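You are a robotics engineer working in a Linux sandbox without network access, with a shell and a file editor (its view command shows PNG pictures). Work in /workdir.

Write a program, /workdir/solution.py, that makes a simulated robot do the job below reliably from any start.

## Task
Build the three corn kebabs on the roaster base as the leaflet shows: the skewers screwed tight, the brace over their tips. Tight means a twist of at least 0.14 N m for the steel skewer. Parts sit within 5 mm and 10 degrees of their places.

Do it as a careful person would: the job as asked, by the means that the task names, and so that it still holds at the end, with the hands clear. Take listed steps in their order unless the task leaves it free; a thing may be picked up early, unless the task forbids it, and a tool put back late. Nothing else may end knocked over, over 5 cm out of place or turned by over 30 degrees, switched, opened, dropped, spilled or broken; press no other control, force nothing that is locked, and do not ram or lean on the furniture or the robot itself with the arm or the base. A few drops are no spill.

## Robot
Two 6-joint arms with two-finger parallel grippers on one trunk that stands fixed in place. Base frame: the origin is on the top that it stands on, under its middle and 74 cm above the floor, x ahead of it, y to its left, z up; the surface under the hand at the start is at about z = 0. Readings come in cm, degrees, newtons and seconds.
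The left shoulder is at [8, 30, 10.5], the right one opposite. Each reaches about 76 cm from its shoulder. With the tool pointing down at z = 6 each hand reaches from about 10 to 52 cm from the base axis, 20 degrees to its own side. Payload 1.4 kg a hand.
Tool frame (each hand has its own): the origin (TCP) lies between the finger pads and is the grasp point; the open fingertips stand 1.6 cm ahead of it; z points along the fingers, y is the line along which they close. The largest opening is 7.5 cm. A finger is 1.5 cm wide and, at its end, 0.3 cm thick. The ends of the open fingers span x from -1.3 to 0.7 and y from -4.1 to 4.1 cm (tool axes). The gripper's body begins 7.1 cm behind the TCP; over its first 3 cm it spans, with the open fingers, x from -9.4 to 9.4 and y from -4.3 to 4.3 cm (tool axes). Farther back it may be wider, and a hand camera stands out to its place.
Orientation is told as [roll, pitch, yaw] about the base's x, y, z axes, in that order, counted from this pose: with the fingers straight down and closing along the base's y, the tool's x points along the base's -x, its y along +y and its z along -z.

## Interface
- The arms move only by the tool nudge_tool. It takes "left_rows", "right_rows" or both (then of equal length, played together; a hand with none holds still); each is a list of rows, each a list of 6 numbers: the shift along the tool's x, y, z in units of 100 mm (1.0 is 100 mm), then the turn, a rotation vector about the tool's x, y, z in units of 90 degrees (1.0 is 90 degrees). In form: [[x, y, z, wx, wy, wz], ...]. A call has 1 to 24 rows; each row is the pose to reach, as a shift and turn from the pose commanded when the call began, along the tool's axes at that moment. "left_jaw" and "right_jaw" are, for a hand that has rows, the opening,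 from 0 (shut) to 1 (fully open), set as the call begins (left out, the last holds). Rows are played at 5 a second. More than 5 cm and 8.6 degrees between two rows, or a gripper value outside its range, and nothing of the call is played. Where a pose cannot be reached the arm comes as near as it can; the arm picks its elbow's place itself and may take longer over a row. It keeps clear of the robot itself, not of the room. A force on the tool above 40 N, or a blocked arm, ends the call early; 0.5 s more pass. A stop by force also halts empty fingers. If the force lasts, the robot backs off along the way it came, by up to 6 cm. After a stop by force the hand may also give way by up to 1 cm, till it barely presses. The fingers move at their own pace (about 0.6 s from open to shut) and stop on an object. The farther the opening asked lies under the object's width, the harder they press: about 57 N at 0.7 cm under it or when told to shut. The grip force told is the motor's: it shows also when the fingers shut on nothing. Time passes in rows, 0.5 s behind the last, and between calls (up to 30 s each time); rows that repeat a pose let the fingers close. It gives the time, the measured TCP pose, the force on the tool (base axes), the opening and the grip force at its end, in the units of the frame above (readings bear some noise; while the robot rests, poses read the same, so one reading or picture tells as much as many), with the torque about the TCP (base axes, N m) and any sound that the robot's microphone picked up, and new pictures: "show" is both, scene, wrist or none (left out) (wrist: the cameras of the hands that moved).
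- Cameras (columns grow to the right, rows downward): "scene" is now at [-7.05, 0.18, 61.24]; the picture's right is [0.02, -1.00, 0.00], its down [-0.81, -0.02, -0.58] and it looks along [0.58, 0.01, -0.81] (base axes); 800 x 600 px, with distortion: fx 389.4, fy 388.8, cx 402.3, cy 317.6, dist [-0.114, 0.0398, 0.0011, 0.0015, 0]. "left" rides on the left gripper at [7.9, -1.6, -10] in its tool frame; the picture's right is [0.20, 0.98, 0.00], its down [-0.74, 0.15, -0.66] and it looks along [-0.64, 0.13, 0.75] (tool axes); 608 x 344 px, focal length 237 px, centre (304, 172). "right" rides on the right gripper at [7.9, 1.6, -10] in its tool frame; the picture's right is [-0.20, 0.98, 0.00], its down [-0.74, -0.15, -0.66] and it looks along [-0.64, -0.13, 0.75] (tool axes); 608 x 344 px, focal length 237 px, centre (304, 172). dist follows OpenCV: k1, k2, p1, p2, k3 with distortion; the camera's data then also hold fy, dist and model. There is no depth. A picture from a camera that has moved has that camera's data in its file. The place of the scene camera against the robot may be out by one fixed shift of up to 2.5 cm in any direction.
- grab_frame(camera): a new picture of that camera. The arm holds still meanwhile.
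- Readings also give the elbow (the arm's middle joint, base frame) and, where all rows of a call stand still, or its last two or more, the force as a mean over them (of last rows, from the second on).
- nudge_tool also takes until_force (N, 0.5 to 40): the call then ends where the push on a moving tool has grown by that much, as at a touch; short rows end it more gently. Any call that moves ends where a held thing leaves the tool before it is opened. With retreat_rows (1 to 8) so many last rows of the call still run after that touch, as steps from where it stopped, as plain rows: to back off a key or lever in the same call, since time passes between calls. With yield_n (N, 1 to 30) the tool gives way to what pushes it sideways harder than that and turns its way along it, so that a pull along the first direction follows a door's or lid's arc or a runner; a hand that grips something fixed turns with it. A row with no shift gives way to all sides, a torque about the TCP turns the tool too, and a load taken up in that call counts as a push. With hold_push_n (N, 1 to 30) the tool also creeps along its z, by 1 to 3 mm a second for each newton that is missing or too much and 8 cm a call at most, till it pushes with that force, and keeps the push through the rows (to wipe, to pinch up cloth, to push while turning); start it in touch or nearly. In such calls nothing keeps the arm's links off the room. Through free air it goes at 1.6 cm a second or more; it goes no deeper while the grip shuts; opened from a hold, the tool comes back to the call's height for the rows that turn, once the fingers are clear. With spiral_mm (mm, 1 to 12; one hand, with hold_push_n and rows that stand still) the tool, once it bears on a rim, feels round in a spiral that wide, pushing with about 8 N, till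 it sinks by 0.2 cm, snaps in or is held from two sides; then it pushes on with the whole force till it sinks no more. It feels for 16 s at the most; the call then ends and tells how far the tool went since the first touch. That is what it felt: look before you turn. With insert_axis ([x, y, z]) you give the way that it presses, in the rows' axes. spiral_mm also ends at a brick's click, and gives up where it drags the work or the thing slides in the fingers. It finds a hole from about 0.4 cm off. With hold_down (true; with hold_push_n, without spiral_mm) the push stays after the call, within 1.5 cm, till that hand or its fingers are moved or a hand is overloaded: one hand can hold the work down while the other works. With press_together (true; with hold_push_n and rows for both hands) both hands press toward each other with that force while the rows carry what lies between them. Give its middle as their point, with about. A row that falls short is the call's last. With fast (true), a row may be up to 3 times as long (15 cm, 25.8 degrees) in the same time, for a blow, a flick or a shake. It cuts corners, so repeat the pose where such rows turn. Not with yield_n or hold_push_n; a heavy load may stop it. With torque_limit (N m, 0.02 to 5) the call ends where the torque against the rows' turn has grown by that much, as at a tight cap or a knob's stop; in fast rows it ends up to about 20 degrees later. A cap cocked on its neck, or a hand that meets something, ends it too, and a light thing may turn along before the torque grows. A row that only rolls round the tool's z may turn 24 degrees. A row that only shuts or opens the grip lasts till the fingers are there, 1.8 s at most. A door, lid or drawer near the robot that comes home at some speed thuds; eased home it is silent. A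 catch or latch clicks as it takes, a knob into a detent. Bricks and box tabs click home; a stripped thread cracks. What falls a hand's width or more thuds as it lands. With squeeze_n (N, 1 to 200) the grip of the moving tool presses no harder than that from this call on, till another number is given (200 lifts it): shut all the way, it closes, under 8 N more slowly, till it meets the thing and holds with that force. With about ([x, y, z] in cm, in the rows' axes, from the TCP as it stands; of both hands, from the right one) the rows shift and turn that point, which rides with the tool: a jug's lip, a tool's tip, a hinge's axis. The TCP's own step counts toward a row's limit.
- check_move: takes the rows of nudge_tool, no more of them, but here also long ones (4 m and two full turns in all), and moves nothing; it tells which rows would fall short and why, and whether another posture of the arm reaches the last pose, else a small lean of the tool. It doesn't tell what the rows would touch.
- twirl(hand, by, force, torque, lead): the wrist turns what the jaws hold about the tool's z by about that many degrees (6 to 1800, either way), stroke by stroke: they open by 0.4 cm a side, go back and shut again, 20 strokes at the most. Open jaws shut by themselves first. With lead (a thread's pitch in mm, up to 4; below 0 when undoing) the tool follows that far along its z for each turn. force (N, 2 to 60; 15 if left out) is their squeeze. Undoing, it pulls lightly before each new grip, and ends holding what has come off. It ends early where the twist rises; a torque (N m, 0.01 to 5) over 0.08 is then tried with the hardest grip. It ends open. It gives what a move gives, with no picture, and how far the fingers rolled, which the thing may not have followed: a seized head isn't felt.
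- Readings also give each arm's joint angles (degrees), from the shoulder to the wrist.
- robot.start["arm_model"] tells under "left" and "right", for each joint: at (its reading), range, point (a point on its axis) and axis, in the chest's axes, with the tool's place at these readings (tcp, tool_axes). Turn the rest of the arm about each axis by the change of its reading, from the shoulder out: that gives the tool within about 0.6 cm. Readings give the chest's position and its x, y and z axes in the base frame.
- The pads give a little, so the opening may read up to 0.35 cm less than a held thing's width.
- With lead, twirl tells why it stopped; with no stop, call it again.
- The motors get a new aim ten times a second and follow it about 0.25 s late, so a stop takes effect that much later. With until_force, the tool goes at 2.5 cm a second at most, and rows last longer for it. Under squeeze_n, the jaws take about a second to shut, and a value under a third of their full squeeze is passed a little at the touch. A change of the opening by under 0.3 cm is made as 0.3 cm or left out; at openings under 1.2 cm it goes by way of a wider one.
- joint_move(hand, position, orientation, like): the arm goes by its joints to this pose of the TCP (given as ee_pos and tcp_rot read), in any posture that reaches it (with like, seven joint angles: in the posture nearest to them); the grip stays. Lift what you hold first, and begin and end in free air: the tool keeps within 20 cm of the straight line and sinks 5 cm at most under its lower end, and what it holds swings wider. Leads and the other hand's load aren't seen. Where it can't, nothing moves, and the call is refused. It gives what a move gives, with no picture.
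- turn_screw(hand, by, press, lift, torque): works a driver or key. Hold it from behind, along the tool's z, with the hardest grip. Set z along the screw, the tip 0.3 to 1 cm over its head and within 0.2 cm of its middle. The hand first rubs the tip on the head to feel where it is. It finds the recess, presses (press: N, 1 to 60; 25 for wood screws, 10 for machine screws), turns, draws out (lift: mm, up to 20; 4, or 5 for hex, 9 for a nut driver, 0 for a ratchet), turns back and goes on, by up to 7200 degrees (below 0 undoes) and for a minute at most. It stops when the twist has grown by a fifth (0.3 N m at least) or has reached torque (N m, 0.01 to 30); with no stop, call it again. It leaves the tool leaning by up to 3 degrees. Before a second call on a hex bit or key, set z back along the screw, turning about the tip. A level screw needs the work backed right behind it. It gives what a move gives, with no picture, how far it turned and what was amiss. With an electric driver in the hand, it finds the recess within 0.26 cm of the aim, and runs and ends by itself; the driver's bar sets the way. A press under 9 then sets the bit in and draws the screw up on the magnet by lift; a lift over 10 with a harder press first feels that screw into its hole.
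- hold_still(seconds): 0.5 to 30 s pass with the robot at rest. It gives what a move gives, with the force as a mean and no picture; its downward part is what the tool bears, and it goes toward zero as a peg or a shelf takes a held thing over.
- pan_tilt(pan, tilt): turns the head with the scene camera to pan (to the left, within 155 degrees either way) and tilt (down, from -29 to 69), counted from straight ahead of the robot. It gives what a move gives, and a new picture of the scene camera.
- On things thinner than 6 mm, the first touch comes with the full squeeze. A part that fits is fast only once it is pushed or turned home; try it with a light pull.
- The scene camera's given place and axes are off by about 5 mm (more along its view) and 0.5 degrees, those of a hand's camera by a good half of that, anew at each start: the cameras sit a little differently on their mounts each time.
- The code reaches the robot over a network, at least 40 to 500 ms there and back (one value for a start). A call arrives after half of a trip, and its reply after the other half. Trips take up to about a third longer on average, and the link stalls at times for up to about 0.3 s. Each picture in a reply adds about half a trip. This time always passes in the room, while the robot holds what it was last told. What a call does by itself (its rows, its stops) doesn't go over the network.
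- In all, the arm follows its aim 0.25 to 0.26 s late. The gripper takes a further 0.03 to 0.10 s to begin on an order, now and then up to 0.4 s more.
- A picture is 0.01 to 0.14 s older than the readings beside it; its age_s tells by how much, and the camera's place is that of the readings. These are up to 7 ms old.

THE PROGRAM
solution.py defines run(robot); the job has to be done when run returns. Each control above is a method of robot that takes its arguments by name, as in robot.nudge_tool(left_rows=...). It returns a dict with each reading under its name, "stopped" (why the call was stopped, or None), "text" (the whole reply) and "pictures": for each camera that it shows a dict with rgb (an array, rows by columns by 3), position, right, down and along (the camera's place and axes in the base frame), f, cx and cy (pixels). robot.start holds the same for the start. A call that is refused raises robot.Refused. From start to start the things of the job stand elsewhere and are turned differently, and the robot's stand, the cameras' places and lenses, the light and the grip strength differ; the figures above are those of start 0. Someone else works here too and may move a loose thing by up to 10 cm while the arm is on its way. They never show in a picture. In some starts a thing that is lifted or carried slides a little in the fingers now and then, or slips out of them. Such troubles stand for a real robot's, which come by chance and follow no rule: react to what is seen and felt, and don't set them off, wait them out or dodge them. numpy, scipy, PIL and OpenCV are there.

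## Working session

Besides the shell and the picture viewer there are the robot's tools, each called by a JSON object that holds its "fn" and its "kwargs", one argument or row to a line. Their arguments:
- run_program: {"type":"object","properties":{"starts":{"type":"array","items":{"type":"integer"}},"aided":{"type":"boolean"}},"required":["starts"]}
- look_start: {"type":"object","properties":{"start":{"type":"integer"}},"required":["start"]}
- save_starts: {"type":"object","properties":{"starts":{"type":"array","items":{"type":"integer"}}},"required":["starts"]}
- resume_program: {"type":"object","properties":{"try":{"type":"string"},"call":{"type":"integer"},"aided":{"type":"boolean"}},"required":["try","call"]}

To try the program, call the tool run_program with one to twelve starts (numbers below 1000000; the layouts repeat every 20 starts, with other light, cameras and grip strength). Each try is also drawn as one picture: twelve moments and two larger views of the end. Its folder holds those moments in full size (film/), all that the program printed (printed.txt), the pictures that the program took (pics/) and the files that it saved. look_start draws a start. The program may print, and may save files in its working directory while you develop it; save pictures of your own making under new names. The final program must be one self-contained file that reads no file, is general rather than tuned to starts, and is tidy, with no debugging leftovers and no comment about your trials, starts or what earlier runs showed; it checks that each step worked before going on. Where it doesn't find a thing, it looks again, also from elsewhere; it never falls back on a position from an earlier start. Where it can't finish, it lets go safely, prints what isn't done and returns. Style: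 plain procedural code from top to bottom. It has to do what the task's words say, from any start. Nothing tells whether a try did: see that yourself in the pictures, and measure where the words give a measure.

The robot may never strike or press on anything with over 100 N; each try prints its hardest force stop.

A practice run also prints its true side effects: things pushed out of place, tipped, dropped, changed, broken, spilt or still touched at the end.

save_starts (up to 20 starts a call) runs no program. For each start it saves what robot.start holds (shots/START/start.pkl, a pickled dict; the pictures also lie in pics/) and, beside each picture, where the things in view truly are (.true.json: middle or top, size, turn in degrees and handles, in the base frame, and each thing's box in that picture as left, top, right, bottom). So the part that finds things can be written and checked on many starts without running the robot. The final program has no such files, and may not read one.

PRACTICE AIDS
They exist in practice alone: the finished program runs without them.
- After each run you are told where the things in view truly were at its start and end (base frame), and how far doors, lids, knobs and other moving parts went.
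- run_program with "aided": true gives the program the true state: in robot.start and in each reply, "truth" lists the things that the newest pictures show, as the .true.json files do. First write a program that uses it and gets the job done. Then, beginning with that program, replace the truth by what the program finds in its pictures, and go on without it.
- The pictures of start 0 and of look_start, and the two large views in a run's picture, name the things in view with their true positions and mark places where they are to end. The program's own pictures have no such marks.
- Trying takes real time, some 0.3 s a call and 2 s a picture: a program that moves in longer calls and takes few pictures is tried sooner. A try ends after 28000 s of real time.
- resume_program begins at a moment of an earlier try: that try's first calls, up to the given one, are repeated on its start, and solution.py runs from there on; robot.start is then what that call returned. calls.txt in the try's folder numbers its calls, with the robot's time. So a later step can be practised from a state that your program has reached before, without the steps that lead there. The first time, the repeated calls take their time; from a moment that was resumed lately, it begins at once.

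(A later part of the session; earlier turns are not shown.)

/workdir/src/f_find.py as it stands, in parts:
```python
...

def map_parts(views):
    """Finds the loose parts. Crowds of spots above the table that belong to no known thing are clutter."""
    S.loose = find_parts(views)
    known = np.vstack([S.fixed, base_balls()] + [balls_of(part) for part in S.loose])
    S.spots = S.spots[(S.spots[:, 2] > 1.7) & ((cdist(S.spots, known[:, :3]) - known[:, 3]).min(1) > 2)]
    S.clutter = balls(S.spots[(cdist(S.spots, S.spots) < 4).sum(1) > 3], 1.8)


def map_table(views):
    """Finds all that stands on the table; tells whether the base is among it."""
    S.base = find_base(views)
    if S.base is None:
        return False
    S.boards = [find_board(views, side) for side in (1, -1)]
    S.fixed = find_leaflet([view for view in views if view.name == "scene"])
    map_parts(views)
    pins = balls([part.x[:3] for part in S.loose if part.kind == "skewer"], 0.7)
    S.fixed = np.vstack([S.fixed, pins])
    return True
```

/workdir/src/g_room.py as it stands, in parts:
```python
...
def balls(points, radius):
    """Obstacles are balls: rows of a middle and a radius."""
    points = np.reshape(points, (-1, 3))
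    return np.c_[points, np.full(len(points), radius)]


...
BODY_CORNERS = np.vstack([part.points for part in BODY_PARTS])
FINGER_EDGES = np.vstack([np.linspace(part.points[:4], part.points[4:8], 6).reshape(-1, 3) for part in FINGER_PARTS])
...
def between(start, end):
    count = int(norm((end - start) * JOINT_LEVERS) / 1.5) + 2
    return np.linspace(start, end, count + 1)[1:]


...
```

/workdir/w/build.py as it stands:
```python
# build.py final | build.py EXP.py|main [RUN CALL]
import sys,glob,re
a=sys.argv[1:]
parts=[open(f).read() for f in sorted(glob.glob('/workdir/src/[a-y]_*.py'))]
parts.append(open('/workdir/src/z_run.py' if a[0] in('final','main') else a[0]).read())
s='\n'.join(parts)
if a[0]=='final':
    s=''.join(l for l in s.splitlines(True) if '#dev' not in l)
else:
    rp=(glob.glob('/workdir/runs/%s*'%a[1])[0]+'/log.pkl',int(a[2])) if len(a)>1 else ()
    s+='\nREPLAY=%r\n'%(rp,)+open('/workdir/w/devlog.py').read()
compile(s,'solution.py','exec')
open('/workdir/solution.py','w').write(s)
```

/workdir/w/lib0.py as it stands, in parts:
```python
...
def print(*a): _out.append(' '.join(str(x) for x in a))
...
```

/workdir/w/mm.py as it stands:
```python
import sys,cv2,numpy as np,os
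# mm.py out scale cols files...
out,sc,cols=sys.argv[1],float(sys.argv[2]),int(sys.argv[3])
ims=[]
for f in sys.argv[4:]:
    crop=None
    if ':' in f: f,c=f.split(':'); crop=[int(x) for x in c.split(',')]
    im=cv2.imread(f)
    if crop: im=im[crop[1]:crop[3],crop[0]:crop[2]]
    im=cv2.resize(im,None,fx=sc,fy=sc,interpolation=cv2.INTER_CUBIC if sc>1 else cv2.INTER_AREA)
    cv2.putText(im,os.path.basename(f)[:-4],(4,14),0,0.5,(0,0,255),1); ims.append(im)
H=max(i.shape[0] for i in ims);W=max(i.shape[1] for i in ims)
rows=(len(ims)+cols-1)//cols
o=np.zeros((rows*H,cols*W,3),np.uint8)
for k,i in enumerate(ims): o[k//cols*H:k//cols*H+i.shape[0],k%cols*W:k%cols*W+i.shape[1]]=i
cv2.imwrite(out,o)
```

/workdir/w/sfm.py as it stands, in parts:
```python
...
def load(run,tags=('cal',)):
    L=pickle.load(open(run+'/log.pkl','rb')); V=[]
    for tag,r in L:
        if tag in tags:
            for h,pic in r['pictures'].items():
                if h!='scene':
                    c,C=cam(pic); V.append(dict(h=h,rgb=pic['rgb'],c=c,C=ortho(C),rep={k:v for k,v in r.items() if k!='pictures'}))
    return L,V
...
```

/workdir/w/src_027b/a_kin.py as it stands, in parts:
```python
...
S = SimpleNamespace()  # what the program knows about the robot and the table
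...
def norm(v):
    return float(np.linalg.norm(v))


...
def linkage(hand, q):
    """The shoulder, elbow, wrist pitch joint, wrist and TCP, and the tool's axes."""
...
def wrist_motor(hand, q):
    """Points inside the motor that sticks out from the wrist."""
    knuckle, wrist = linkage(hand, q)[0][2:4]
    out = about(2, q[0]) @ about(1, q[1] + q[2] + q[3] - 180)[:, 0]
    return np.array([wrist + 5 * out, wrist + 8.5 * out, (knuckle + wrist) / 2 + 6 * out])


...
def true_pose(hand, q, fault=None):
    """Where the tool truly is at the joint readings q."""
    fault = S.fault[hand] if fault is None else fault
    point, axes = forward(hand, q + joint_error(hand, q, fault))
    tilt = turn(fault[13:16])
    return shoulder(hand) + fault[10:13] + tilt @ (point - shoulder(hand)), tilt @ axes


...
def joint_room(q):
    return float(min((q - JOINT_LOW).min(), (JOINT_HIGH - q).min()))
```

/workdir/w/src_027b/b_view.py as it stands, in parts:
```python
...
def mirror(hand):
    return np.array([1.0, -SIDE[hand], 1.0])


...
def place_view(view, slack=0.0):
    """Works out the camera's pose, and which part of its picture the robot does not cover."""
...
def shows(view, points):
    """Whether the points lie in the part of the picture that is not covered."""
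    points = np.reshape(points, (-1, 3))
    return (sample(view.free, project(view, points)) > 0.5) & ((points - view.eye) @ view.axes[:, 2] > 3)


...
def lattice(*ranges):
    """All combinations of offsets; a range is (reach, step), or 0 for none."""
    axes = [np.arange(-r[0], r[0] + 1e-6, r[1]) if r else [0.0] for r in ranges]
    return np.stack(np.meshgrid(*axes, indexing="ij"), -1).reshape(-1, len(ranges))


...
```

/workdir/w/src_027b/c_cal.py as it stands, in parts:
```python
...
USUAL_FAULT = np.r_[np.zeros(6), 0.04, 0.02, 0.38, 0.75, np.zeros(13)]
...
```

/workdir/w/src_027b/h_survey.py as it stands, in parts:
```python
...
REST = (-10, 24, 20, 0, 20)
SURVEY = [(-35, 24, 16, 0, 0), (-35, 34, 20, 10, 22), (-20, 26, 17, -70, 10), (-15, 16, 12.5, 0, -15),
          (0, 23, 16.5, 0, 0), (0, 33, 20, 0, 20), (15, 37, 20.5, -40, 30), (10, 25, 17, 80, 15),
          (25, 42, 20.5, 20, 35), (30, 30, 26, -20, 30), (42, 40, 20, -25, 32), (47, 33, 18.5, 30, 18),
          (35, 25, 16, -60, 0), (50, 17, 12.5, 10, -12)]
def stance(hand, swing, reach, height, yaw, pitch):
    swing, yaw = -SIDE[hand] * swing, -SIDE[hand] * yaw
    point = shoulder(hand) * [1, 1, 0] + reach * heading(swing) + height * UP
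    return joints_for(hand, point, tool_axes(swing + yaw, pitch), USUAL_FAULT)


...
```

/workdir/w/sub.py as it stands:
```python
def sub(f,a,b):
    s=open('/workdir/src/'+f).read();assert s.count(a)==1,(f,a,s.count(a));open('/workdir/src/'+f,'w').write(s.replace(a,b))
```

```bash
cd /workdir && cat src/c_cal.py src/e_shapes.py; ls w/cal | tr '\n' ' '; ls runs | tr '\n' ' '
```

```text
# ---------------------------------------------------------------- calibration

# How large the faults may be. An arm: joint offsets, sag, place and tilt of its foot,
# shift and turn of its camera, focal length. The head: shift and turn of its camera.
ARM_SPREAD = np.array([0.01, 0.5, 0.5, 3, 2, 3, 0.015, 0.015, 0.1, 0.12] + [2] * 6 + [0.08] * 3 + [0.2] * 3 + [0.002])
HEAD_SPREAD = np.array([1.5] * 3 + [0.7] * 3)
USUAL_FAULT = np.r_[np.zeros(6), 0.04, 0.02, 0.38, 0.75, np.zeros(13)]
JOINT_SLACK = np.array([0.13, 0.08, 0.08, 0.08, 0.08, 0.08])


def find_mount(hand, views):
    """How the camera sits on the hand, from the edges of the open fingers."""
    eye, axes = camera_on_tool(hand, np.zeros(6))
    image = np.median([view.image for view in views], axis=0).astype(np.uint8)
    still = SimpleNamespace(image=image, free=np.ones(image.shape[:2], np.uint8), fields={},
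                            eye=eye, axes=axes, f=views[0].told[2], middle=views[0].middle)
    lines = [np.linspace(a, b, 14) for a, b in GRIPPER_EDGES * mirror(hand)]

    def shape(x, view):
        return [(edge - eye - x[:3]) @ turn(x[3:]) + eye for edge in lines]

    x, _ = search([still], shape, np.zeros(6), lattice((0.9, 0.06), (0.9, 0.06), (0.9, 0.06), 0, 0, 0), 1.5)
    return fit([still], shape, x, [0.3] * 6)[0]


def feature_tracks(views):
    """Spots that several pictures show: rows of (view, spot, column, row), and the spots' places."""
    sift = cv2.SIFT_create(1200, contrastThreshold=0.015, enable_precise_upscale=True)
    pixels, marks = [], []
    for view in views:
        mask = cv2.erode(view.free, np.ones((15, 15)))
        keys, found = sift.detectAndCompute(cv2.cvtColor(view.image, cv2.COLOR_RGB2GRAY), mask)
        small = [k for k, key in enumerate(keys) if key.size < 12]
        pixels.append(np.array([keys[k].pt for k in small]).reshape(-1, 2))
        marks.append(np.sqrt(found[small] / found[small].sum(1, keepdims=True)) if small else np.zeros((0, 128)))
    first = np.cumsum([0] + [len(p) for p in pixels])
    links = []
    for i, j in zip(*np.tril_indices(len(views), -1)):
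        if min(len(marks[i]), len(marks[j])) < 15:
            continue
        gaps = 1 - marks[i] @ marks[j].T
        two = np.partition(gaps, 1, axis=1)
        partner = gaps.argmin(1)
        own = np.flatnonzero((two[:, 0] < 0.6 * two[:, 1]) & (gaps.argmin(0)[partner] == np.arange(len(gaps))))
        if len(own) < 12:
            continue
        flat = [(pixels[k][chosen] - views[k].middle) / views[k].f for k, chosen in ((i, own), (j, partner[own]))]
        _, agree = cv2.findEssentialMat(*flat, np.eye(3), cv2.RANSAC, 0.999, 0.003)
        if agree is not None and agree.sum() >= 12:
            own = own[agree.ravel() > 0]
            links += zip(first[i] + own, first[j] + partner[own])
    graph = sparse.coo_matrix((np.ones(len(links)), np.array(links, int).reshape(-1, 2).T), shape=(first[-1],) * 2)
    labels = connected_components(graph, directed=False)[1]
    owner = np.repeat(np.arange(len(views)), np.diff(first))
    lines = np.vstack([rays(view, p) for view, p in zip(views, pixels)])
    eyes, pixels = np.array([view.eye for view in views])[owner], np.vstack(pixels)
    rows, spots = [], []
    for label in np.flatnonzero(np.bincount(labels) >= 3):
        track = np.flatnonzero(labels == label)
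        across = np.eye(3) - lines[track, :, None] * lines[track, None, :]
        if len(set(owner[track])) < 0.9 * len(track) or np.linalg.eigvalsh(across.mean(0))[0] < 0.005:
            continue
        spot = np.linalg.solve(across.sum(0), np.einsum("nij,nj->i", across, eyes[track]))
        if norm(spot - [40, 0, 10]) < 65 and (((spot - eyes[track]) * lines[track]).sum(1) > 5).all():
            rows += [(owner[k], len(spots), *pixels[k]) for k in track]
            spots.append(spot)
    return np.array(rows), np.array(spots)


def drift(hand, fault):
    """The mean shift and turn of the true TCP against its readings where the hand usually works,
    in units of their usual size: the arm's readings are zeroed there."""
    offsets = lattice((6, 12), (6, 12), (4, 8))
    places = offsets + [34, 30 * SIDE[hand], 10]
    errors = np.array([true_pose(hand, inverse(hand, place, TOOL_DOWN), fault)[0] - place for place in places])
    return np.r_[errors.mean(0) / 0.07, np.degrees(np.cross(offsets, errors).mean(0)) / 58 / 0.15]


def calibrate(views):
    """Finds the faults of both arms and of the head's camera with which all the pictures agree."""
    for hand in HANDS:
        S.fault[hand][16:22] = find_mount(hand, [view for view in views if view.name == hand])
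    for view in views:
        place_view(view)
    rows, spots = feature_tracks(views)
    if len(spots) < 40:
        return False
    which, spot, count = rows[:, 0].astype(int), rows[:, 1].astype(int), len(rows)
    prior = np.concatenate([S.fault["left"], S.fault["right"], S.fault["scene"], np.zeros(6 * len(views))])
    spread = np.concatenate([ARM_SPREAD, ARM_SPREAD, HEAD_SPREAD, np.tile(JOINT_SLACK, len(views))])
    arm = np.arange(len(ARM_SPREAD))
    faults = {"left": arm, "right": len(arm) + arm, "scene": 2 * len(arm) + np.arange(6)}
    slacks = np.arange(len(prior) - 6 * len(views), len(prior)).reshape(-1, 6)
    x = prior.copy()
    for scale in (20, 10, 6, 4, 3, 2, 1.5, 1, 1, 0.7, 0.5, 0.5, 0.5):
        poses, chain = [], np.zeros((7 * len(views), len(x)))
        for i, view in enumerate(views):
            poses.append(camera_pose(view, x[faults[view.name]], x[slacks[i]]))
            for k in np.r_[faults[view.name], slacks[i]]:
                y = x.copy()
                y[k] += 0.01 * spread[k]
                eye, axes, f = camera_pose(view, y[faults[view.name]], y[slacks[i]])
                change = np.r_[eye - poses[i][0], np.radians(turn_of(axes @ poses[i][1].T)), f - poses[i][2]]
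                chain[7 * i:7 * i + 7, k] = 100 * change
        eyes, axes, f = (np.array(part)[which] for part in zip(*poses))
        reach = spots[spot] - eyes
        local = np.einsum("nij,ni->nj", axes, reach)
        flat = local[:, :2] / local[:, 2:]
        miss = flat * f[:, None] + np.array([view.middle for view in views])[which] - rows[:, 2:]
        weight = 2 / np.sqrt(1 + (miss ** 2).sum(1) / scale ** 2) * (np.linalg.norm(miss, axis=1) < 5 * scale)
        by_spot = np.concatenate([np.tile(np.eye(2), (count, 1, 1)), -flat[..., None]], 2) @ axes.transpose(0, 2, 1)
        by_spot *= (f / local[:, 2])[:, None, None]
        by_view = np.concatenate([-by_spot, np.cross(by_spot, reach[:, None]), flat[..., None]], 2)
        by_view, by_spot = (sparse.bsr_matrix((block * weight[:, None, None], index, np.arange(count + 1)),
                                              shape=(2 * count, block.shape[2] * size)).tocsr()
                            for block, index, size in ((by_view, which, len(views)), (by_spot, spot, len(spots))))
        drifts, by_fault = [drift(hand, x[faults[hand]]) for hand in HANDS], np.zeros((2, 6, len(x)))
        for i, hand in enumerate(HANDS):
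            trials = x[faults[hand]] + 0.01 * np.diag(ARM_SPREAD)
            by_fault[i][:, faults[hand]] = 100 * np.transpose([drift(hand, trial) - drifts[i] for trial in trials])
        whole = sparse.bmat([[by_view @ sparse.csr_matrix(chain), by_spot],
                             [sparse.csr_matrix(np.vstack(by_fault)), None]])
        hold = np.r_[np.ones(len(x)), np.full(spots.size, 0.01)]
        pull = np.r_[(x - prior) / spread, np.zeros(spots.size)]
        step = -spsolve((whole.T @ whole + sparse.diags(hold)).tocsc(),
                        whole.T @ np.r_[(miss * weight[:, None]).ravel(), np.ravel(drifts)] + pull)
        x += step[:len(x)] * spread
        spots += step[len(x):].reshape(-1, 3)
    for name in faults:
        S.fault[name] = x[faults[name]]
    for view, slack in zip(views, slacks):
        place_view(view, x[slack])
    S.spots = spots[np.bincount(spot, np.linalg.norm(miss, axis=1) < 0.7, len(spots)) >= 3]
    note("calibrated", len(S.spots), "spots", np.percentile(np.linalg.norm(miss, axis=1), [50, 75]), "slack", x[slacks[[v.name != "scene" for v in views]]].std(0))  #dev
    return np.median(np.linalg.norm(miss, axis=1)) < 0.8


# ---------------------------------------------------------------- the parts' shapes
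# A part's place is six numbers: the middle of its underside, its lean toward x and y, and its yaw.

BOARD = 1.2
BASE_RADIUS, FLOOR, RIM_TOP, STUD_CIRCLE, BOSS_TOP, STUD_TOP = 9.95, 0.55, 1.8, 5.2, 1.27, 2.25
SKEWER, NUT_RADIUS, NUT_HEIGHT, ROD = 13.5, 1.29, 1.95, 0.2
PLATE, KNOB_RADIUS, KNOB_LOW, KNOB_TOP = 0.35, 1.2, 2.3, 4.0
ROUNDS = {"corn": (2.3, 2.2), "zucchini": (1.92, 1.8), "sausage": (1.53, 2.0)}  # radius and height
HOLE = 0.32
LAYERS = ("corn", "zucchini", "sausage", "corn")
PARTS = [kind for kind in ("skewer", *LAYERS) for _ in range(3)] + ["brace"]  # in the leaflet's order
HEIGHTS = {"skewer": NUT_HEIGHT, "brace": 0, **{kind: height for kind, (_, height) in ROUNDS.items()}}


def axes_of(x):
    return turn([-x[4], x[3], 0]) @ about(2, x[5])


def axis_of(x):
    angle = np.hypot(x[3], x[4]) / 180
    return np.array([*np.radians(x[3:5]) * np.sinc(angle), np.cos(np.pi * angle)])


def lies(x):
    return bool(axis_of(x)[2] < 0.5)


def place_along(point, axis):
    return np.r_[point, unit(axis[:2]) * np.degrees(np.arccos(np.clip(axis[2], -1, 1))), 0]


def place_of(point, axes):
    x = place_along(point, axes[:, 2])
    return np.r_[x[:5], bearing(axes_of(x).T @ axes[:, 0])]


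def arc(radius, first=-180, last=165, count=24):
    return radius * np.array([heading(angle) for angle in np.linspace(first, last, count)])


def facing(x, height, eye):
    """The foot and axis of a cylinder at x, with the end that faces the eye as its top."""
    foot, axis = x[:3], axis_of(x)
    return (foot + height * axis, -axis) if (eye - foot) @ axis < height / 2 else (foot, axis)


def cylinder(foot, axis, radius, height, eye, bevel=0.0):
    return [rim(foot + axis * height, axis, radius - bevel, eye, "far"), rim(foot, axis, radius - bevel, eye, "near"),
            *flanks(foot, axis, radius, 0.2, height - 0.2, eye, 4)]


def rod_shape(x, view, low=NUT_HEIGHT + 1.2):
    axis = axis_of(x)
    across, taper = unit(np.cross(axis, view.eye - x[:3])), np.linspace(0.15, 0.9, 4)[:, None]
    tip = [x[:3] + axis * (SKEWER - 0.8 + 0.8 * taper) + side * across * (ROD - 0.15 * taper) for side in (1, -1)]
    return flanks(x[:3], axis, ROD, low, SKEWER - 1, view.eye, 16) + tip


def skewer_shape(x, view):
    foot, axis = facing(x, NUT_HEIGHT, view.eye)
    edge = rim(foot + (NUT_HEIGHT - 0.09) * axis, axis, NUT_RADIUS, view.eye, "near")
    return cylinder(foot, axis, NUT_RADIUS + 0.01, NUT_HEIGHT, view.eye, 0.03) + [edge] + rod_shape(x, view)


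def studs(x):
    return np.array([x[:3] + STUD_CIRCLE * heading(x[5] + 120 * k) for k in range(3)])


def stack_top(stack):
    return BOSS_TOP + sum(HEIGHTS[kind] for kind in stack)


def seat(kind, k, below):
    """The place of a part on stud k over the given ones. The brace counts as being on any one stud."""
    foot = S.base[:3] if kind == "brace" else studs(S.base)[k]
    return np.r_[foot + stack_top(below) * UP, S.base[3:]]


def built():
    return [SimpleNamespace(kind=kind, x=seat(kind, k, stack[:layer]))
            for k, stack in enumerate(S.stacks) for layer, kind in enumerate(stack)]


def base_shape(x, view):
    top, eye = x[:3] + RIM_TOP * UP, view.eye
    curves = [rim(top, UP, BASE_RADIUS, eye, "far", 40), rim(top, UP, 9.5, eye, "all", 30)]
    for foot, stack in zip(studs(x), S.stacks):
        if not stack:
            curves += [rim(foot + BOSS_TOP * UP, UP, 1.4, eye, "all", 12),
                       rim(foot + 0.5 * UP, UP, 1.4, eye, "near", 10),
                       rim(foot + STUD_TOP * UP, UP, 0.3, eye, "far", 6), *flanks(foot, UP, 0.3, 1.5, 2.1, eye, 3)]
        else:
            curves += rod_shape(np.r_[foot + BOSS_TOP * UP, 0, 0, 0], view, stack_top(stack) + 0.5)
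    return curves


def round_shape(kind):
    radius, height = ROUNDS[kind]

    def shape(x, view):
        foot, axis = facing(x, height, view.eye)
        face = foot + height * axis
        curves = cylinder(foot, axis, radius, height, view.eye, 0.15 if kind == "corn" else 0)
        curves.append(rim(face, axis, HOLE, view.eye, "all", 10))
        return curves if kind == "corn" else curves + [rim(face, axis, radius - 0.04, view.eye, "near")]
    return shape


BRACE_ARM = [arc(1.05, -135, 135, 12) + [STUD_CIRCLE, 0, 0], arc(0.4, -180, 150, 12) + [STUD_CIRCLE, 0, 0],
             np.linspace([1.9, 0.6, 0], [4.1, 0.6, 0], 6), np.linspace([1.9, -0.6, 0], [4.1, -0.6, 0], 6)]
BRACE_PLATE = [curve @ about(2, 120 * k) + PLATE * UP for k in range(3) for curve in BRACE_ARM]


def brace_shape(x, view):
    axes = axes_of(x)
    knob = flanks(x[:3], axes[:, 2], KNOB_RADIUS, KNOB_LOW + 0.2, KNOB_TOP - 0.5, view.eye)
    return [x[:3] + curve @ axes.T for curve in BRACE_PLATE] + knob


SHAPES = {"skewer": skewer_shape, "brace": brace_shape, **{kind: round_shape(kind) for kind in ROUNDS}}
0.pkl 1.pkl 10.pkl 11.pkl 12.pkl 13.pkl 14.pkl 15.pkl 16.pkl 17.pkl 18.pkl 19.pkl 2.pkl 4.pkl 5.pkl 6.pkl 7.pkl 8.pkl 9.pkl D12_88.pkl D1_92.pkl D7_189.pkl D7_309.pkl D8_316.pkl F55.pkl F56.pkl F57.pkl F58.pkl F59.pkl F60.pkl F61.pkl F62.pkl F64.pkl F65.pkl F66.pkl F67.pkl F69.pkl G49.pkl G69.pkl H015_start0.pkl H015_start1.pkl H015_start2.pkl H015_start5.pkl H016_start0.pkl H016_start2.pkl H016_start5.pkl H017_start0.pkl H017_start1.pkl H017_start12.pkl H017_start18.pkl H017_start2.pkl H017_start5.pkl H017_start7.pkl J20.pkl J21.pkl J24.pkl J25.pkl J26.pkl J27.pkl J28.pkl J29.pkl J30.pkl J31.pkl J32.pkl J33.pkl J34.pkl J35.pkl J36.pkl J37.pkl J38.pkl J39.pkl J40.pkl J41.pkl J42.pkl J44.pkl J46.pkl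 J47.pkl J49.pkl J50.pkl J51.pkl J52.pkl J53.pkl J54.pkl J55.pkl J56.pkl J57.pkl J58.pkl J59.pkl J60.pkl J61.pkl J62.pkl J64.pkl J67.pkl J68.pkl J69.pkl J70.pkl J71.pkl J72.pkl J73.pkl J74.pkl J79.pkl J80.pkl J84.pkl J85.pkl J87.pkl L_019_start25_1.pkl L_019_start25_2.pkl L_019_start25_3.pkl M0.pkl M1.pkl M10.pkl M11.pkl M12.pkl M13.pkl M14.pkl M15.pkl M16.pkl M17.pkl M18.pkl M19.pkl M2.pkl M4.pkl M5.pkl M6.pkl M7.pkl M8.pkl M9.pkl P0.pkl P1.pkl P10.pkl P11.pkl P12.pkl P13.pkl P14.pkl P15.pkl P16.pkl P17.pkl P18.pkl P19.pkl P2.pkl P4.pkl P5.pkl P6.pkl P7.pkl P8.pkl P9.pkl T0.pkl T1.pkl T10.pkl T11.pkl T12.pkl T13.pkl T14.pkl T15.pkl T16.pkl T17.pkl T18.pkl T19.pkl T2.pkl T4.pkl T5.pkl T6.pkl T7.pkl T8.pkl T9.pkl an0.pkl an1.pkl an10.pkl an11.pkl an12.pkl an13.pkl an14.pkl an15.pkl an16.pkl an2.pkl an4.pkl an5.pkl an6.pkl an7.pkl an8.pkl an9.pkl calls.pkl lag.npy lying.pkl tr0.pkl tr1.pkl tr10.pkl tr11.pkl tr12.pkl tr13.pkl tr14.pkl tr15.pkl tr16.pkl tr2.pkl tr4.pkl tr5.pkl tr6.pkl tr7.pkl tr8.pkl tr9.pkl 002_start0 003_start0 004_start0 005_start0 006_start0 007_start0 008_start0 009_start0 010_start0 010_start1 010_start2 010_start4 011_start10 011_start11 011_start12 011_start13 011_start14 011_start15 011_start16 011_start5 011_start6 011_start7 011_start8 011_start9 012_start17 012_start18 012_start19 013_start0 013_start1 013_start2 014_start0 014_start5 014_start9 015_start0 015_start1 015_start2 015_start5 016_start0 016_start1 016_start2 016_start5 017_start0 017_start1 017_start12 017_start18 017_start2 017_start5 017_start7 018_start24 018_start26 018_start28 018_start29 018_start30 018_start31 018_start33 018_start34 019_start20 019_start21 019_start25 019_start27 019_start32 019_start35 019_start36 019_start37 019_start38 019_start39 019_start49 019_start54 020_start0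 020_start1 020_start10 020_start12 020_start2 020_start4 020_start6 020_start7 020_start8 020_start9 021_start0 021_start1 021_start12 021_start2 021_start4 021_start7 021_start8 021_start9 022_start25 022_start40 022_start41 022_start42 022_start44 022_start46 022_start47 022_start48 022_start50 022_start51 022_start52 022_start53 023_start55 023_start56 023_start57 023_start58 023_start59 023_start60 023_start61 023_start62 023_start64 023_start65 023_start66 023_start67 027_start68 027_start69 027_start70 027_start71 027_start72 027_start73 027_start74 027_start79 027_start80 027_start84 027_start85 027_start87 029_start0 029_start1 029_start2 029_start4 029_start5 029_start7 029_start8 029_start9 030_start0 030_start12 030_start14 030_start16 030_start18 030_start2 030_start25 030_start41 030_start5 030_start7 
```

```bash
cd /workdir && cat w/p1.py | head -40; cat > w/t80.py <<'E'
exec(open('/workdir/w/off.py').read())
import glob
for K in range(20):
    fs=[f for f in glob.glob('/workdir/w/cal/J*.pkl') if int(os.path.basename(f)[1:-4])%20==K]
    if not fs: continue
    d=pickle.load(open(fs[0],'rb'))
    d=d if isinstance(d,dict) else d.__dict__
    if K==0: print(d.keys())
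    ys=[p.x[1] for p in d['loose']]; xs=[p.x[0] for p in d['loose']]
    print(K,'base',np.round(d['base'][:2],1),'boards',[np.round(b[:3],0) for b in d['boards']],'y',round(min(ys)),round(max(ys)),'x',round(min(xs)),round(max(xs)), 'clutter',len(d['clutter']))
E
python3 w/t80.py
```

```text
exec(open('w/dev.py').read())
def setup(k):
    S.fault,S.base,S.loose,S.boards,S.fixed=pickle.load(open('w/cal/M%d.pkl'%k,'rb'))
    S.stacks=[[],[],[]];S.failed=[];S.chance=np.random.default_rng(0);S.held={h:None for h in HANDS};S.goal={h:stance(h,*REST) for h in HANDS}
S.clutter=NOTHING
allowed=lambda h,p:True
def rm(p): S.loose=[q for q in S.loose if q is not p]
def carry(kind,site):
    t0=time.process_time()
    c=sorted([p for p in S.loose if p.kind==kind],key=lambda p:norm(p.x[:3]-S.base[:3]))
    for p in c:
        pk=plan_direct(p,site)
        if pk: break
    if not pk:
        for p in c:
            r=plan_relay(p,site)
            if r: break
        if not r:
            print('   ',kind,'NO PLAN',[p.x for p in c]);rm(c[0]);return None
        print('   ',kind,'relay',r[0].hand,p.x,'->',r[1]);p.x=r[1];pk=plan_direct(p,site)
    t1=time.process_time()
    h=pk.hand;rest=S.goal[h]
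    try:
        n1=len(route(h,rest,pk.entry,pk.width,NOTHING))
    except Trouble as e: n1='NOWAY'
    rm(p)
    m=plan_mount(h,kind,pk.grasp,site)
    up=posture(h,pk.x[:3]+2.5*UP,axes_of(pk.x),pk.grasp);hov=posture(h,site.top+3*UP,m.axes,pk.grasp)
    if joint_room(hov)<2: hov=posture(h,site.top+HOVER*UP,m.axes,pk.grasp);print('    lowhover')
    try:
        n2=len(route(h,up,hov,WIDTHS[kind],load_of(SimpleNamespace(kind=kind,grasp=pk.grasp))))
    except Trouble as e: n2='NOWAY'
    pitch=np.degrees(np.arccos(-pk.grasp[1][2,2]))
    print('   ',kind,h,p.x[:5],'pitch %.0f'%pitch,'w %.1f'%(pk.width-WIDTHS[kind]),'slide %.1f'%(m.low-site.seat),'yaw %.0f'%wrap(bearing(-(m.axes@pk.grasp[1])[:,0])),'routes',n1,n2,'cpu %.1f %.1f'%(t1-t0,time.process_time()-t1))
    return m
if __name__=='__main__':
  for k in map(int,sys.argv[1:]):
    setup(k);print('start',k,S.base)
    order=sorted(range(3),key=lambda i:-norm(studs(S.base)[i]-shoulder('right')))
    sk=[]
dict_keys(['fault', 'base', 'spots', 'left', 'scene', 'boards', 'fixed', 'clutter', 'loose'])
0 base [32.3 -0.3] boards [array([33., 26., -0.]), array([ 30., -27.,   3.])] y -34 39 x 13 45 clutter 92
1 base [36.   7.4] boards [array([37., 36., -3.]), array([ 36., -17.,   3.])] y -26 49 x 17 52 clutter 119
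2 base [39.2  4.5] boards [array([37., 30.,  0.]), array([ 36., -22.,   0.])] y -34 47 x 18 50 clutter 95
4 base [39.7  8.4] boards [array([37., 35.,  0.]), array([ 40., -17.,   0.])] y -32 53 x 19 53 clutter 106
5 base [40.  -0.5] boards [array([38., 27.,  1.]), array([ 36., -26.,  -0.])] y -41 43 x 18 50 clutter 80
6 base [32.6 18.5] boards [array([32., 45.,  0.]), array([31., -6.,  0.])] y -23 58 x 14 47 clutter 77
7 base [37.5 -6.1] boards [array([37., 20.,  0.]), array([ 35., -32.,   4.])] y -39 37 x 19 52 clutter 87
8 base [37.1  0.7] boards [array([36., 26.,  0.]), array([ 38., -26., -10.])] y -35 41 x 17 47 clutter 102
9 base [36.5  5.6] boards [array([37., 30., -0.]), array([ 34., -21.,   1.])] y -38 46 x 18 53 clutter 65
10 base [39.5 13.5] boards [array([37., 39., -4.]), array([ 35., -12.,   4.])] y -27 53 x 18 50 clutter 112
11 base [39.5 12.5] boards [array([37., 40., -0.]), array([ 36., -11.,   0.])] y -24 55 x 18 49 clutter 124
12 base [37.6 -6.8] boards [array([37., 20., -0.]), array([ 36., -31.,   0.])] y -45 37 x 17 50 clutter 73
13 base [38.3  7.9] boards [array([37., 35.,  0.]), array([ 36., -17.,   2.])] y -31 51 x 17 50 clutter 122
14 base [37.8 15. ] boards [array([36., 40.,  0.]), array([ 36., -11.,   0.])] y -28 56 x 17 50 clutter 85
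15 base [41.3 -4.9] boards [array([37., 20.,  0.]), array([ 36., -32.,   0.])] y -41 37 x 18 52 clutter 69
16 base [39.4  9.9] boards [array([38., 36., -2.]), array([ 35., -16.,  -0.])] y -30 53 x 17 50 clutter 133
17 base [32.2  3.9] boards [array([32., 30.,  0.]), array([ 33., -21.,   1.])] y -38 46 x 13 46 clutter 121
18 base [32.9  8.1] boards [array([32., 35.,  0.]), array([ 31., -17.,   0.])] y -34 47 x 12 40 clutter 108
19 base [32.5  9. ] boards [array([32., 35.,  0.]), array([ 30., -16.,  -0.])] y -32 52 x 16 45 clutter 109
```

```bash
cd /workdir && ls shots | tr '\n' ' '; python3 w/mm.py w/o.png 0.75 2 shots/6/pics/000_scene.png shots/7/pics/000_scene.png shots/11/pics/000_scene.png shots/15/pics/000_scene.png 2>&1 | tail -2; ls shots/7/pics
```

```text
0 1 10 11 12 13 14 15 16 17 18 19 2 20 21 24 25 26 27 28 29 30 31 32 33 34 35 36 37 38 39 4 40 41 42 44 46 47 48 49 5 50 51 52 53 54 55 56 57 58 59 6 60 61 62 64 65 66 67 68 69 7 70 71 72 73 74 79 8 80 84 85 87 9 000_left.json
000_left.png
000_left.true.json
000_right.json
000_right.png
000_right.true.json
000_scene.json
000_scene.png
000_scene.true.json
```

View /workdir/w/o.png

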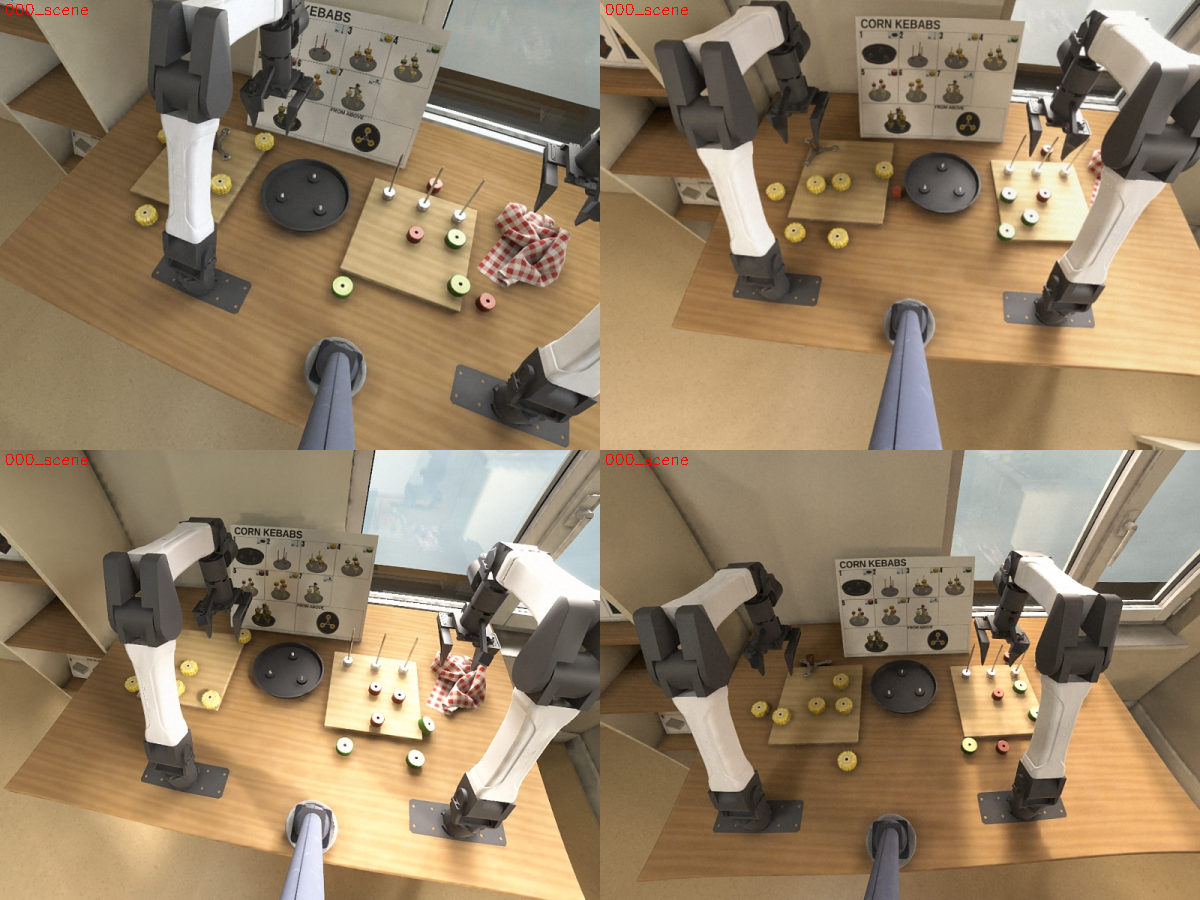

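```bash
cd /workdir && sed -n 1,135p src/b_view.py
```

```text
# ---------------------------------------------------------------- pictures, and fitting shapes to them

# The right hand's camera and the straight edges of its open gripper, in tool axes.
# The left hand is the mirror image. The first five edges ride with the finger at -y.
CAMERA_EYE = np.array([7.86, 1.63, -10.01])
CAMERA_AXES = turn([-29.499, -36.244, 96.816])
GRIPPER_EDGES = np.array([
    [0.88, -3.90, 0.82, 0.86, -4.32, -1.43], [0.88, -4.41, -1.78, 0.88, -5.74, -4.90],
    [0.84, -5.88, -5.32, 0.84, -5.88, -6.94], [-0.59, -3.72, 1.12, -4.19, -3.72, -3.77],
    [0.78, -2.62, -6.51, 0.77, -0.68, -6.51], [0.85, 3.92, 0.72, 0.86, 4.29, -1.35],
    [0.84, 4.45, -1.83, 0.88, 5.98, -5.56], [0.84, 6.05, -5.75, 0.86, 6.03, -6.31],
    [-1.02, 3.71, 1.51, -4.97, 3.77, -5.07], [-0.06, 0.24, -7.12, -0.05, 2.78, -7.12]]).reshape(-1, 2, 3)


def box(xs, ys, zs):
    return [[x, y, z] for x in xs for y in ys for z in zs]


# The convex parts of that hand; a finger is given as when it is shut.
FINGER_WAIST = box((-3.6, 0.9), (0, 1.15), (-2.6,))
FINGER_PARTS = [ConvexHull(box((-1.0, 0.9), (0, 0.3), (1.6,)) + FINGER_WAIST),
                ConvexHull(FINGER_WAIST + box((-9.4, 0.9), (0, 2.3), (-5.5, -7.1)))]
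BODY_PARTS = [ConvexHull(box((-9.4, 0.9), (-4.3, 4.3), (-6.4, -10.2))),
              ConvexHull(box((-8, -0.8), (-2, 2), (-10, -20)) + box((-6.4, -2.4), (-3.6, 3.6), (-10, -20))),
              ConvexHull(box((6.8, 10), (0.1, 3.3), (-9.1, -12.3))),
              ConvexHull(box((-2,), (-0.2, 0.8), (-11, -12.1)) + box((7,), (1, 2), (-10.8, -11.9)))]


def mirror(hand):
    return np.array([1.0, -SIDE[hand], 1.0])


def camera_on_tool(hand, error):
    flip = mirror(hand)
    return CAMERA_EYE * flip + error[:3], turn(error[3:6]) @ (flip[:, None] * CAMERA_AXES * [flip[1], 1, 1])


def project(view, points):
    local = (np.asarray(points) - view.eye) @ view.axes
    return local[..., :2] / np.maximum(local[..., 2:], 0.5) * view.f + view.middle


def rays(view, pixels):
    flat = (np.asarray(pixels, float) - view.middle) / view.f
    return unit(np.concatenate([flat, np.ones_like(flat[..., :1])], -1) @ view.axes.T)


def at_height(view, pixels, height):
    ray = rays(view, pixels)
    return view.eye + ray * (height - view.eye[2]) / np.minimum(ray[..., 2:], -1e-3)


def sample(image, pixels):
    """The image's values at an array of pixel places (zero outside)."""
    row = pixels.astype(np.float32).reshape(1, -1, 2)
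    values = [cv2.remap(image, row[:, k:k + 30000], None, cv2.INTER_LINEAR) for k in range(0, row.shape[1], 30000)]
    return np.concatenate(values, 1).reshape(pixels.shape[:-1] + image.shape[2:]).astype(np.float32)


def make_view(name, picture, arms):
    """A picture, free of distortion, with the pose of its camera. arms: each hand's joints and opening."""
    rgb, centre = picture["rgb"], np.array([picture["cx"], picture["cy"]]) - 0.5
    frame = np.ones(rgb.shape[:2], np.uint8)
    if picture.get("dist") is not None:
        lens = np.array([[picture["f"], 0, centre[0]], [0, picture["fy"], centre[1]], [0, 0, 1]])
        plain = np.array([[picture["f"], 0, centre[0]], [0, picture["f"], centre[1]], [0, 0, 1]])
        maps = cv2.initUndistortRectifyMap(lens, np.array(picture["dist"]), None, plain, rgb.shape[1::-1], cv2.CV_32FC1)
        rgb, frame = cv2.remap(rgb, *maps, cv2.INTER_CUBIC), cv2.remap(frame, *maps, cv2.INTER_NEAREST)
    left, _, right = np.linalg.svd(np.array([picture["right"], picture["down"], picture["along"]]).T)
    view = SimpleNamespace(name=name, image=cv2.GaussianBlur(rgb, (0, 0), 0.5), frame=frame, middle=centre, arms=arms,
                           told=(np.array(picture["position"], float), left @ right, picture["f"]))
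    place_view(view)
    return view


def variant(view, **changes):
    return SimpleNamespace(**{**vars(view), "free": view.free.copy(), "fields": {}, **changes})


def camera_pose(view, fault, slack=0.0):
    """The eye, axes and focal length of a view, given the faults of its arm or of the head."""
    eye, axes, f = view.told
    if view.name == "scene":
        return eye + fault[:3], turn(fault[3:6]) @ axes, f
    point, tool = true_pose(view.name, view.arms[view.name][0] + slack, fault)
    eye, axes = camera_on_tool(view.name, fault[16:22])
    return point + tool @ eye, tool @ axes, f * (1 + fault[22])


def hide(view, points):
    """Marks the part of a picture that these points span as covered."""
    cv2.fillConvexPoly(view.free, cv2.convexHull(np.round(project(view, points)).astype(np.int32)), 0)
    view.fields = {}


def place_view(view, slack=0.0):
    """Works out the camera's pose, and which part of its picture the robot does not cover."""
    view.eye, view.axes, view.f = camera_pose(view, S.fault[view.name], slack)
    view.free = view.frame.copy()
    for hand in HANDS if view.name == "scene" else [view.name]:
        q, width = view.arms[hand]
        view.tool = true_pose(hand, q + slack)
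        parts = [(part.points + [0, width / 2, 0]) * [1, side, 1] for part in FINGER_PARTS for side in (1, -1)]
        for part in parts + [part.points for part in BODY_PARTS[:4 if view.name == "scene" else 1]]:
            hide(view, view.tool[0] + (part * mirror(hand)) @ view.tool[1].T)
        if view.name == "scene":
            knots = np.vstack([shoulder(hand) * [1, 1, 0], linkage(hand, q)[0][:4], wrist_motor(hand, q)[1]])
            sphere = unit(lattice((1, 1), (1, 1), (1, 1)))
            for ends, radius in zip(zip(knots, knots[1:]), (4.5, 4.2, 3.6, 3.6, 3.2)):
                hide(view, np.vstack([end + radius * sphere for end in ends]))
    view.free = cv2.erode(view.free, np.ones((3, 3)))


def shows(view, points):
    """Whether the points lie in the part of the picture that is not covered."""
    points = np.reshape(points, (-1, 3))
    return (sample(view.free, project(view, points)) > 0.5) & ((points - view.eye) @ view.axes[:, 2] > 3)


def nearest_views(views, point, count=8):
    """The pictures that show a point largest; the first picture if none shows it."""
    showing = [view for view in views if shows(view, point)[0]] or views[:1]
    return sorted(showing, key=lambda view: norm(view.eye - point) / view.f)[:count]


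def rim(centre, axis, radius, eye, part="all", count=16):
    """Points on a circle: all of it, or the arc that is near to or far from the eye."""
    toward = eye - centre - axis * ((eye - centre) @ axis) + 1e-6
    first = unit(toward)
    limit = np.arccos(min(radius / norm(toward), 0.99))
    if part == "all":
        angles = np.linspace(-np.pi, np.pi, 2 * count, endpoint=False)
    elif part == "near":
        angles = np.linspace(-0.9, 0.9, count) * limit
```

```bash
cd /workdir && cat > w/t81.py <<'E'
exec(open('/workdir/w/off.py').read())
S.fault={"left":USUAL_FAULT.copy(),"right":USUAL_FAULT.copy(),"scene":np.zeros(6)}
def spheres(q,hand='left'):
    knots,(p,a)=linkage(hand,q)[0],true_pose(hand,q)
    fingers=np.vstack([(FINGER_EDGES+[0,3.75,0])*[1,s,1] for s in (1,-1)])
    return np.vstack([balls(np.linspace(knots[1],knots[2],5),4.5),balls(knots[3],4.5),balls(wrist_motor(hand,q),3.8),balls(p+(BODY_CORNERS*mirror(hand))@a.T,0),balls(p+fingers@a.T,0)])
def gap(q,x0,y0):
    s=spheres(q); d=np.maximum(np.array([x0,y0])-s[:,:2],0); return (np.linalg.norm(d,axis=1)-s[:,3]).min()
def view(q):
    v=SimpleNamespace(name='left',arms={'left':(q,7.5)},frame=np.ones((344,608),np.uint8),middle=np.array([303.5,171.5]),told=(0,0,237.))
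    place_view(v); return v
def report(SV):
    prev=stance('left',*REST)
    for pl in SV+[REST]:
        q=stance('left',*pl)
        print(pl,'room %.0f'%joint_room(q),'gap %.1f %.1f'%(gap(q,41,55),gap(q,36,53)),'way %.1f'%min(gap(t,36,53) for t in between(prev,q))); prev=q
    vs=[view(stance('left',*pl)) for pl in SV+[REST]]
    for x in range(58,5,-6):
        print('%3d'%x,' '.join('%2d'%sum(shows(v,np.array([x,y,2.]))[0] and norm(v.eye-[x,y,2])<45 for v in vs) for y in range(70,18,-4)))
    print('   ',' '.join('%2d'%y for y in range(70,18,-4)))
if __name__=='__main__':
    report(SURVEY)
    report([(-25,22,16,-12,0),(-20,33,20,-10,22),(-15,25,17,-70,10)]+SURVEY[3:])
E
python3 w/t81.py
```

```text
(-35, 24, 16, 0, 0) room 5 gap 2.4 -1.9 way -1.9
(-35, 34, 20, 10, 22) room 17 gap -0.4 -3.8 way -3.8
(-20, 26, 17, -70, 10) room 5 gap 7.9 5.6 way -3.3
(-15, 16, 12.5, 0, -15) room 2 gap 13.1 10.7 way 6.0
(0, 23, 16.5, 0, 0) room 3 gap 19.1 17.0 way 11.4
(0, 33, 20, 0, 20) room 15 gap 19.0 17.0 way 17.0
(15, 37, 20.5, -40, 30) room 17 gap 26.8 24.8 way 17.4
(10, 25, 17, 80, 15) room 3 gap 19.5 15.5 way 15.5
(25, 42, 20.5, 20, 35) room 29 gap 31.8 28.0 way 15.9
(30, 30, 26, -20, 30) room 11 gap 35.0 31.2 way 28.3
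(42, 40, 20, -25, 32) room 26 gap 38.0 33.1 way 31.4
(47, 33, 18.5, 30, 18) room 13 gap 38.1 33.1 way 33.1
(35, 25, 16, -60, 0) room 5 gap 31.1 28.1 way 28.1
(50, 17, 12.5, 10, -12) room 4 gap 38.5 33.3 way 28.8
(-10, 24, 20, 0, 20) room 14 gap 14.8 11.7 way 11.7
 58  0  0  0  1  2  2  3  3  4  5  4  5  6
 52  0  1  2  3  4  3  5  6  6  6  8  9  7
 46  1  1  2  4  6  5  5  5  8  8 10 10  8
 40  2  2  4  5  5  7  6  5  8  9  8  7  5
 34  1  2  5  5  6  5  6  6  7  5  5  5  5
 28  1  4  5  3  4  4  5  6  6  5  3  5  5
 22  3  3  3  5  5  4  5  4  4  3  3  3  4
 16  2  2  2  2  2  3  4  3  3  3  2  3  3
 10  1  1  2  2  3  2  2  3  3  2  1  0  2
    70 66 62 58 54 50 46 42 38 34 30 26 22
(-25, 22, 16, -12, 0) room 5 gap 6.3 3.4 way 3.4
(-20, 33, 20, -10, 22) room 17 gap 5.3 3.1 way 2.8
(-15, 25, 17, -70, 10) room 5 gap 10.9 8.7 way 3.3
(-15, 16, 12.5, 0, -15) room 2 gap 13.1 10.7 way 8.8
(0, 23, 16.5, 0, 0) room 3 gap 19.1 17.0 way 11.4
(0, 33, 20, 0, 20) room 15 gap 19.0 17.0 way 17.0
(15, 37, 20.5, -40, 30) room 17 gap 26.8 24.8 way 17.4
(10, 25, 17, 80, 15) room 3 gap 19.5 15.5 way 15.5
(25, 42, 20.5, 20, 35) room 29 gap 31.8 28.0 way 15.9
(30, 30, 26, -20, 30) room 11 gap 35.0 31.2 way 28.3
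(42, 40, 20, -25, 32) room 26 gap 38.0 33.1 way 31.4
(47, 33, 18.5, 30, 18) room 13 gap 38.1 33.1 way 33.1
(35, 25, 16, -60, 0) room 5 gap 31.1 28.1 way 28.1
(50, 17, 12.5, 10, -12) room 4 gap 38.5 33.3 way 28.8
(-10, 24, 20, 0, 20) room 14 gap 14.8 11.7 way 11.7
 58  0  0  0  0  2  3  3  4  4  5  5  6  7
 52  0  0  1  2  4  4  5  6  6  6  8  9  8
 46  0  1  1  3  6  5  6  5  9  9 10 10  9
 40  1  2  5  5  5  6  7  6  7  9  8  7  6
 34  1  1  4  5  6  6  6  6  7  6  5  6  5
 28  1  3  5  4  4  4  5  6  6  6  4  5  5
 22  3  3  4  5  5  4  5  4  5  3  3  3  4
 16  2  2  2  2  2  3  4  4  3  3  2  3  3
 10  0  1  2  3  3  3  3  3  3  2  1  0  2
    70 66 62 58 54 50 46 42 38 34 30 26 22
```

```bash
cd /workdir && cp -r src w/src_030 && cat > w/ed1.py <<'E'
exec(open('w/sub.py').read())
sub('h_survey.py','SURVEY = [(-35, 24, 16, 0, 0), (-35, 34, 20, 10, 22), (-20, 26, 17, -70, 10), (-15, 16, 12.5, 0, -15),',
 'SURVEY = [(-25, 22, 16, -12, 0), (-20, 33, 20, -10, 22), (-15, 25, 17, -70, 10), (-15, 16, 12.5, 0, -15),')
sub('f_find.py','''def map_parts(views):''','''def side_walls():
    """Furniture may stand beside the table; these balls keep the arms from swinging out that far."""
    edges = [side * max(side * S.base[1] + 60.5, 55.5) for side in (1, -1)]
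    return np.vstack([balls(lattice((16, 4), 0, (20, 4)) + [50, y, 22], 3.5) for y in edges])


def map_parts(views):''')
sub('f_find.py','S.fixed = np.vstack([S.fixed, pins])','S.fixed = np.vstack([S.fixed, pins, side_walls()])')
E
python3 w/ed1.py && sed -n 40,80p w/p1.py; cat > w/p2.py <<'E'
import sys
s=open('w/p1.py').read().replace("    S.stacks=[[],[],[]];S.failed","    S.fixed=np.vstack([S.fixed,side_walls()])\n    S.stacks=[[],[],[]];S.failed")
exec(s)
E
(timeout 550 python3 w/p2.py 7 12 15 6 > w/p2a.txt 2>&1 &  timeout 550 python3 w/p2.py 9 18 5 4 > w/p2b.txt 2>&1; wait); grep -c . w/p2a.txt w/p2b.txt; grep -E "start|NO|relay|Error|Trace" w/p2a.txt w/p2b.txt
```

```text
    sk=[]
    for i in order:
        site=site_for("skewer",i);carry("skewer",site)
        s=seat('skewer',i,[])[:3];S.stacks[i]=['skewer']
        t0=time.process_time()
        a=plan_strokes(s,11,(0,15,30),0.4,40);b=plan_strokes(s,1.55,(-22,-30),2.48,20)
        f=lambda a:a and (a.hand,len(a.yaws)*5-5,int(a.yaws[0]))
        def rr(a,w):
            try: return len(route(a.hand,S.goal[a.hand],a.entry,w,NOTHING))
            except Exception: return 'NOWAY'
        print('      spin',f(a),'tight',f(b),rr(a,2.2),rr(b,4),'cpu %.1f'%(time.process_time()-t0))
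    for kind in LAYERS:
        for i in order:
            carry(kind,site_for(kind,i));S.stacks[i].append(kind)
    carry('brace',site_for("brace",0))
    sys.stdout.flush()
w/p2a.txt:89
w/p2b.txt:86
w/p2a.txt:start 7 [37.45 -6.1   0.01  0.    0.    0.01]
w/p2a.txt:    sausage relay right [32.56  4.41  1.59 -3.4  89.88  0.  ] -> [ 22.    -6.     1.53  49.92  74.88 -33.69]
w/p2a.txt:start 12 [37.66 -6.72 -0.03  0.    0.   -0.82]
w/p2a.txt:start 15 [41.27 -4.86 -0.1   0.    0.    2.17]
w/p2a.txt:start 6 [32.69 18.53  0.06  0.    0.    0.06]
w/p2b.txt:start 9 [36.62  5.69  0.04  0.    0.    0.66]
w/p2b.txt:start 18 [32.94  8.16  0.01  0.    0.    6.58]
w/p2b.txt:    corn relay left [13.94 37.07 -0.1   0.    0.    0.  ] -> [  16.      8.      0.      0.      0.   -155.56]
w/p2b.txt:start 5 [39.99 -0.56  0.01  0.    0.   -7.6 ]
w/p2b.txt:start 4 [39.71  8.42 -0.    0.    0.   -3.89]
```

```bash
cd /workdir && python3 w/build.py final && python3 w/lint.py && cp solution.py w/final_031.py && cp -r src w/src_031 && wc solution.py && grep -n "#dev\|note(\|show(" solution.py | head
```

```text
unused top ['run']
long lines []
 2034 12752 96318 solution.py
```

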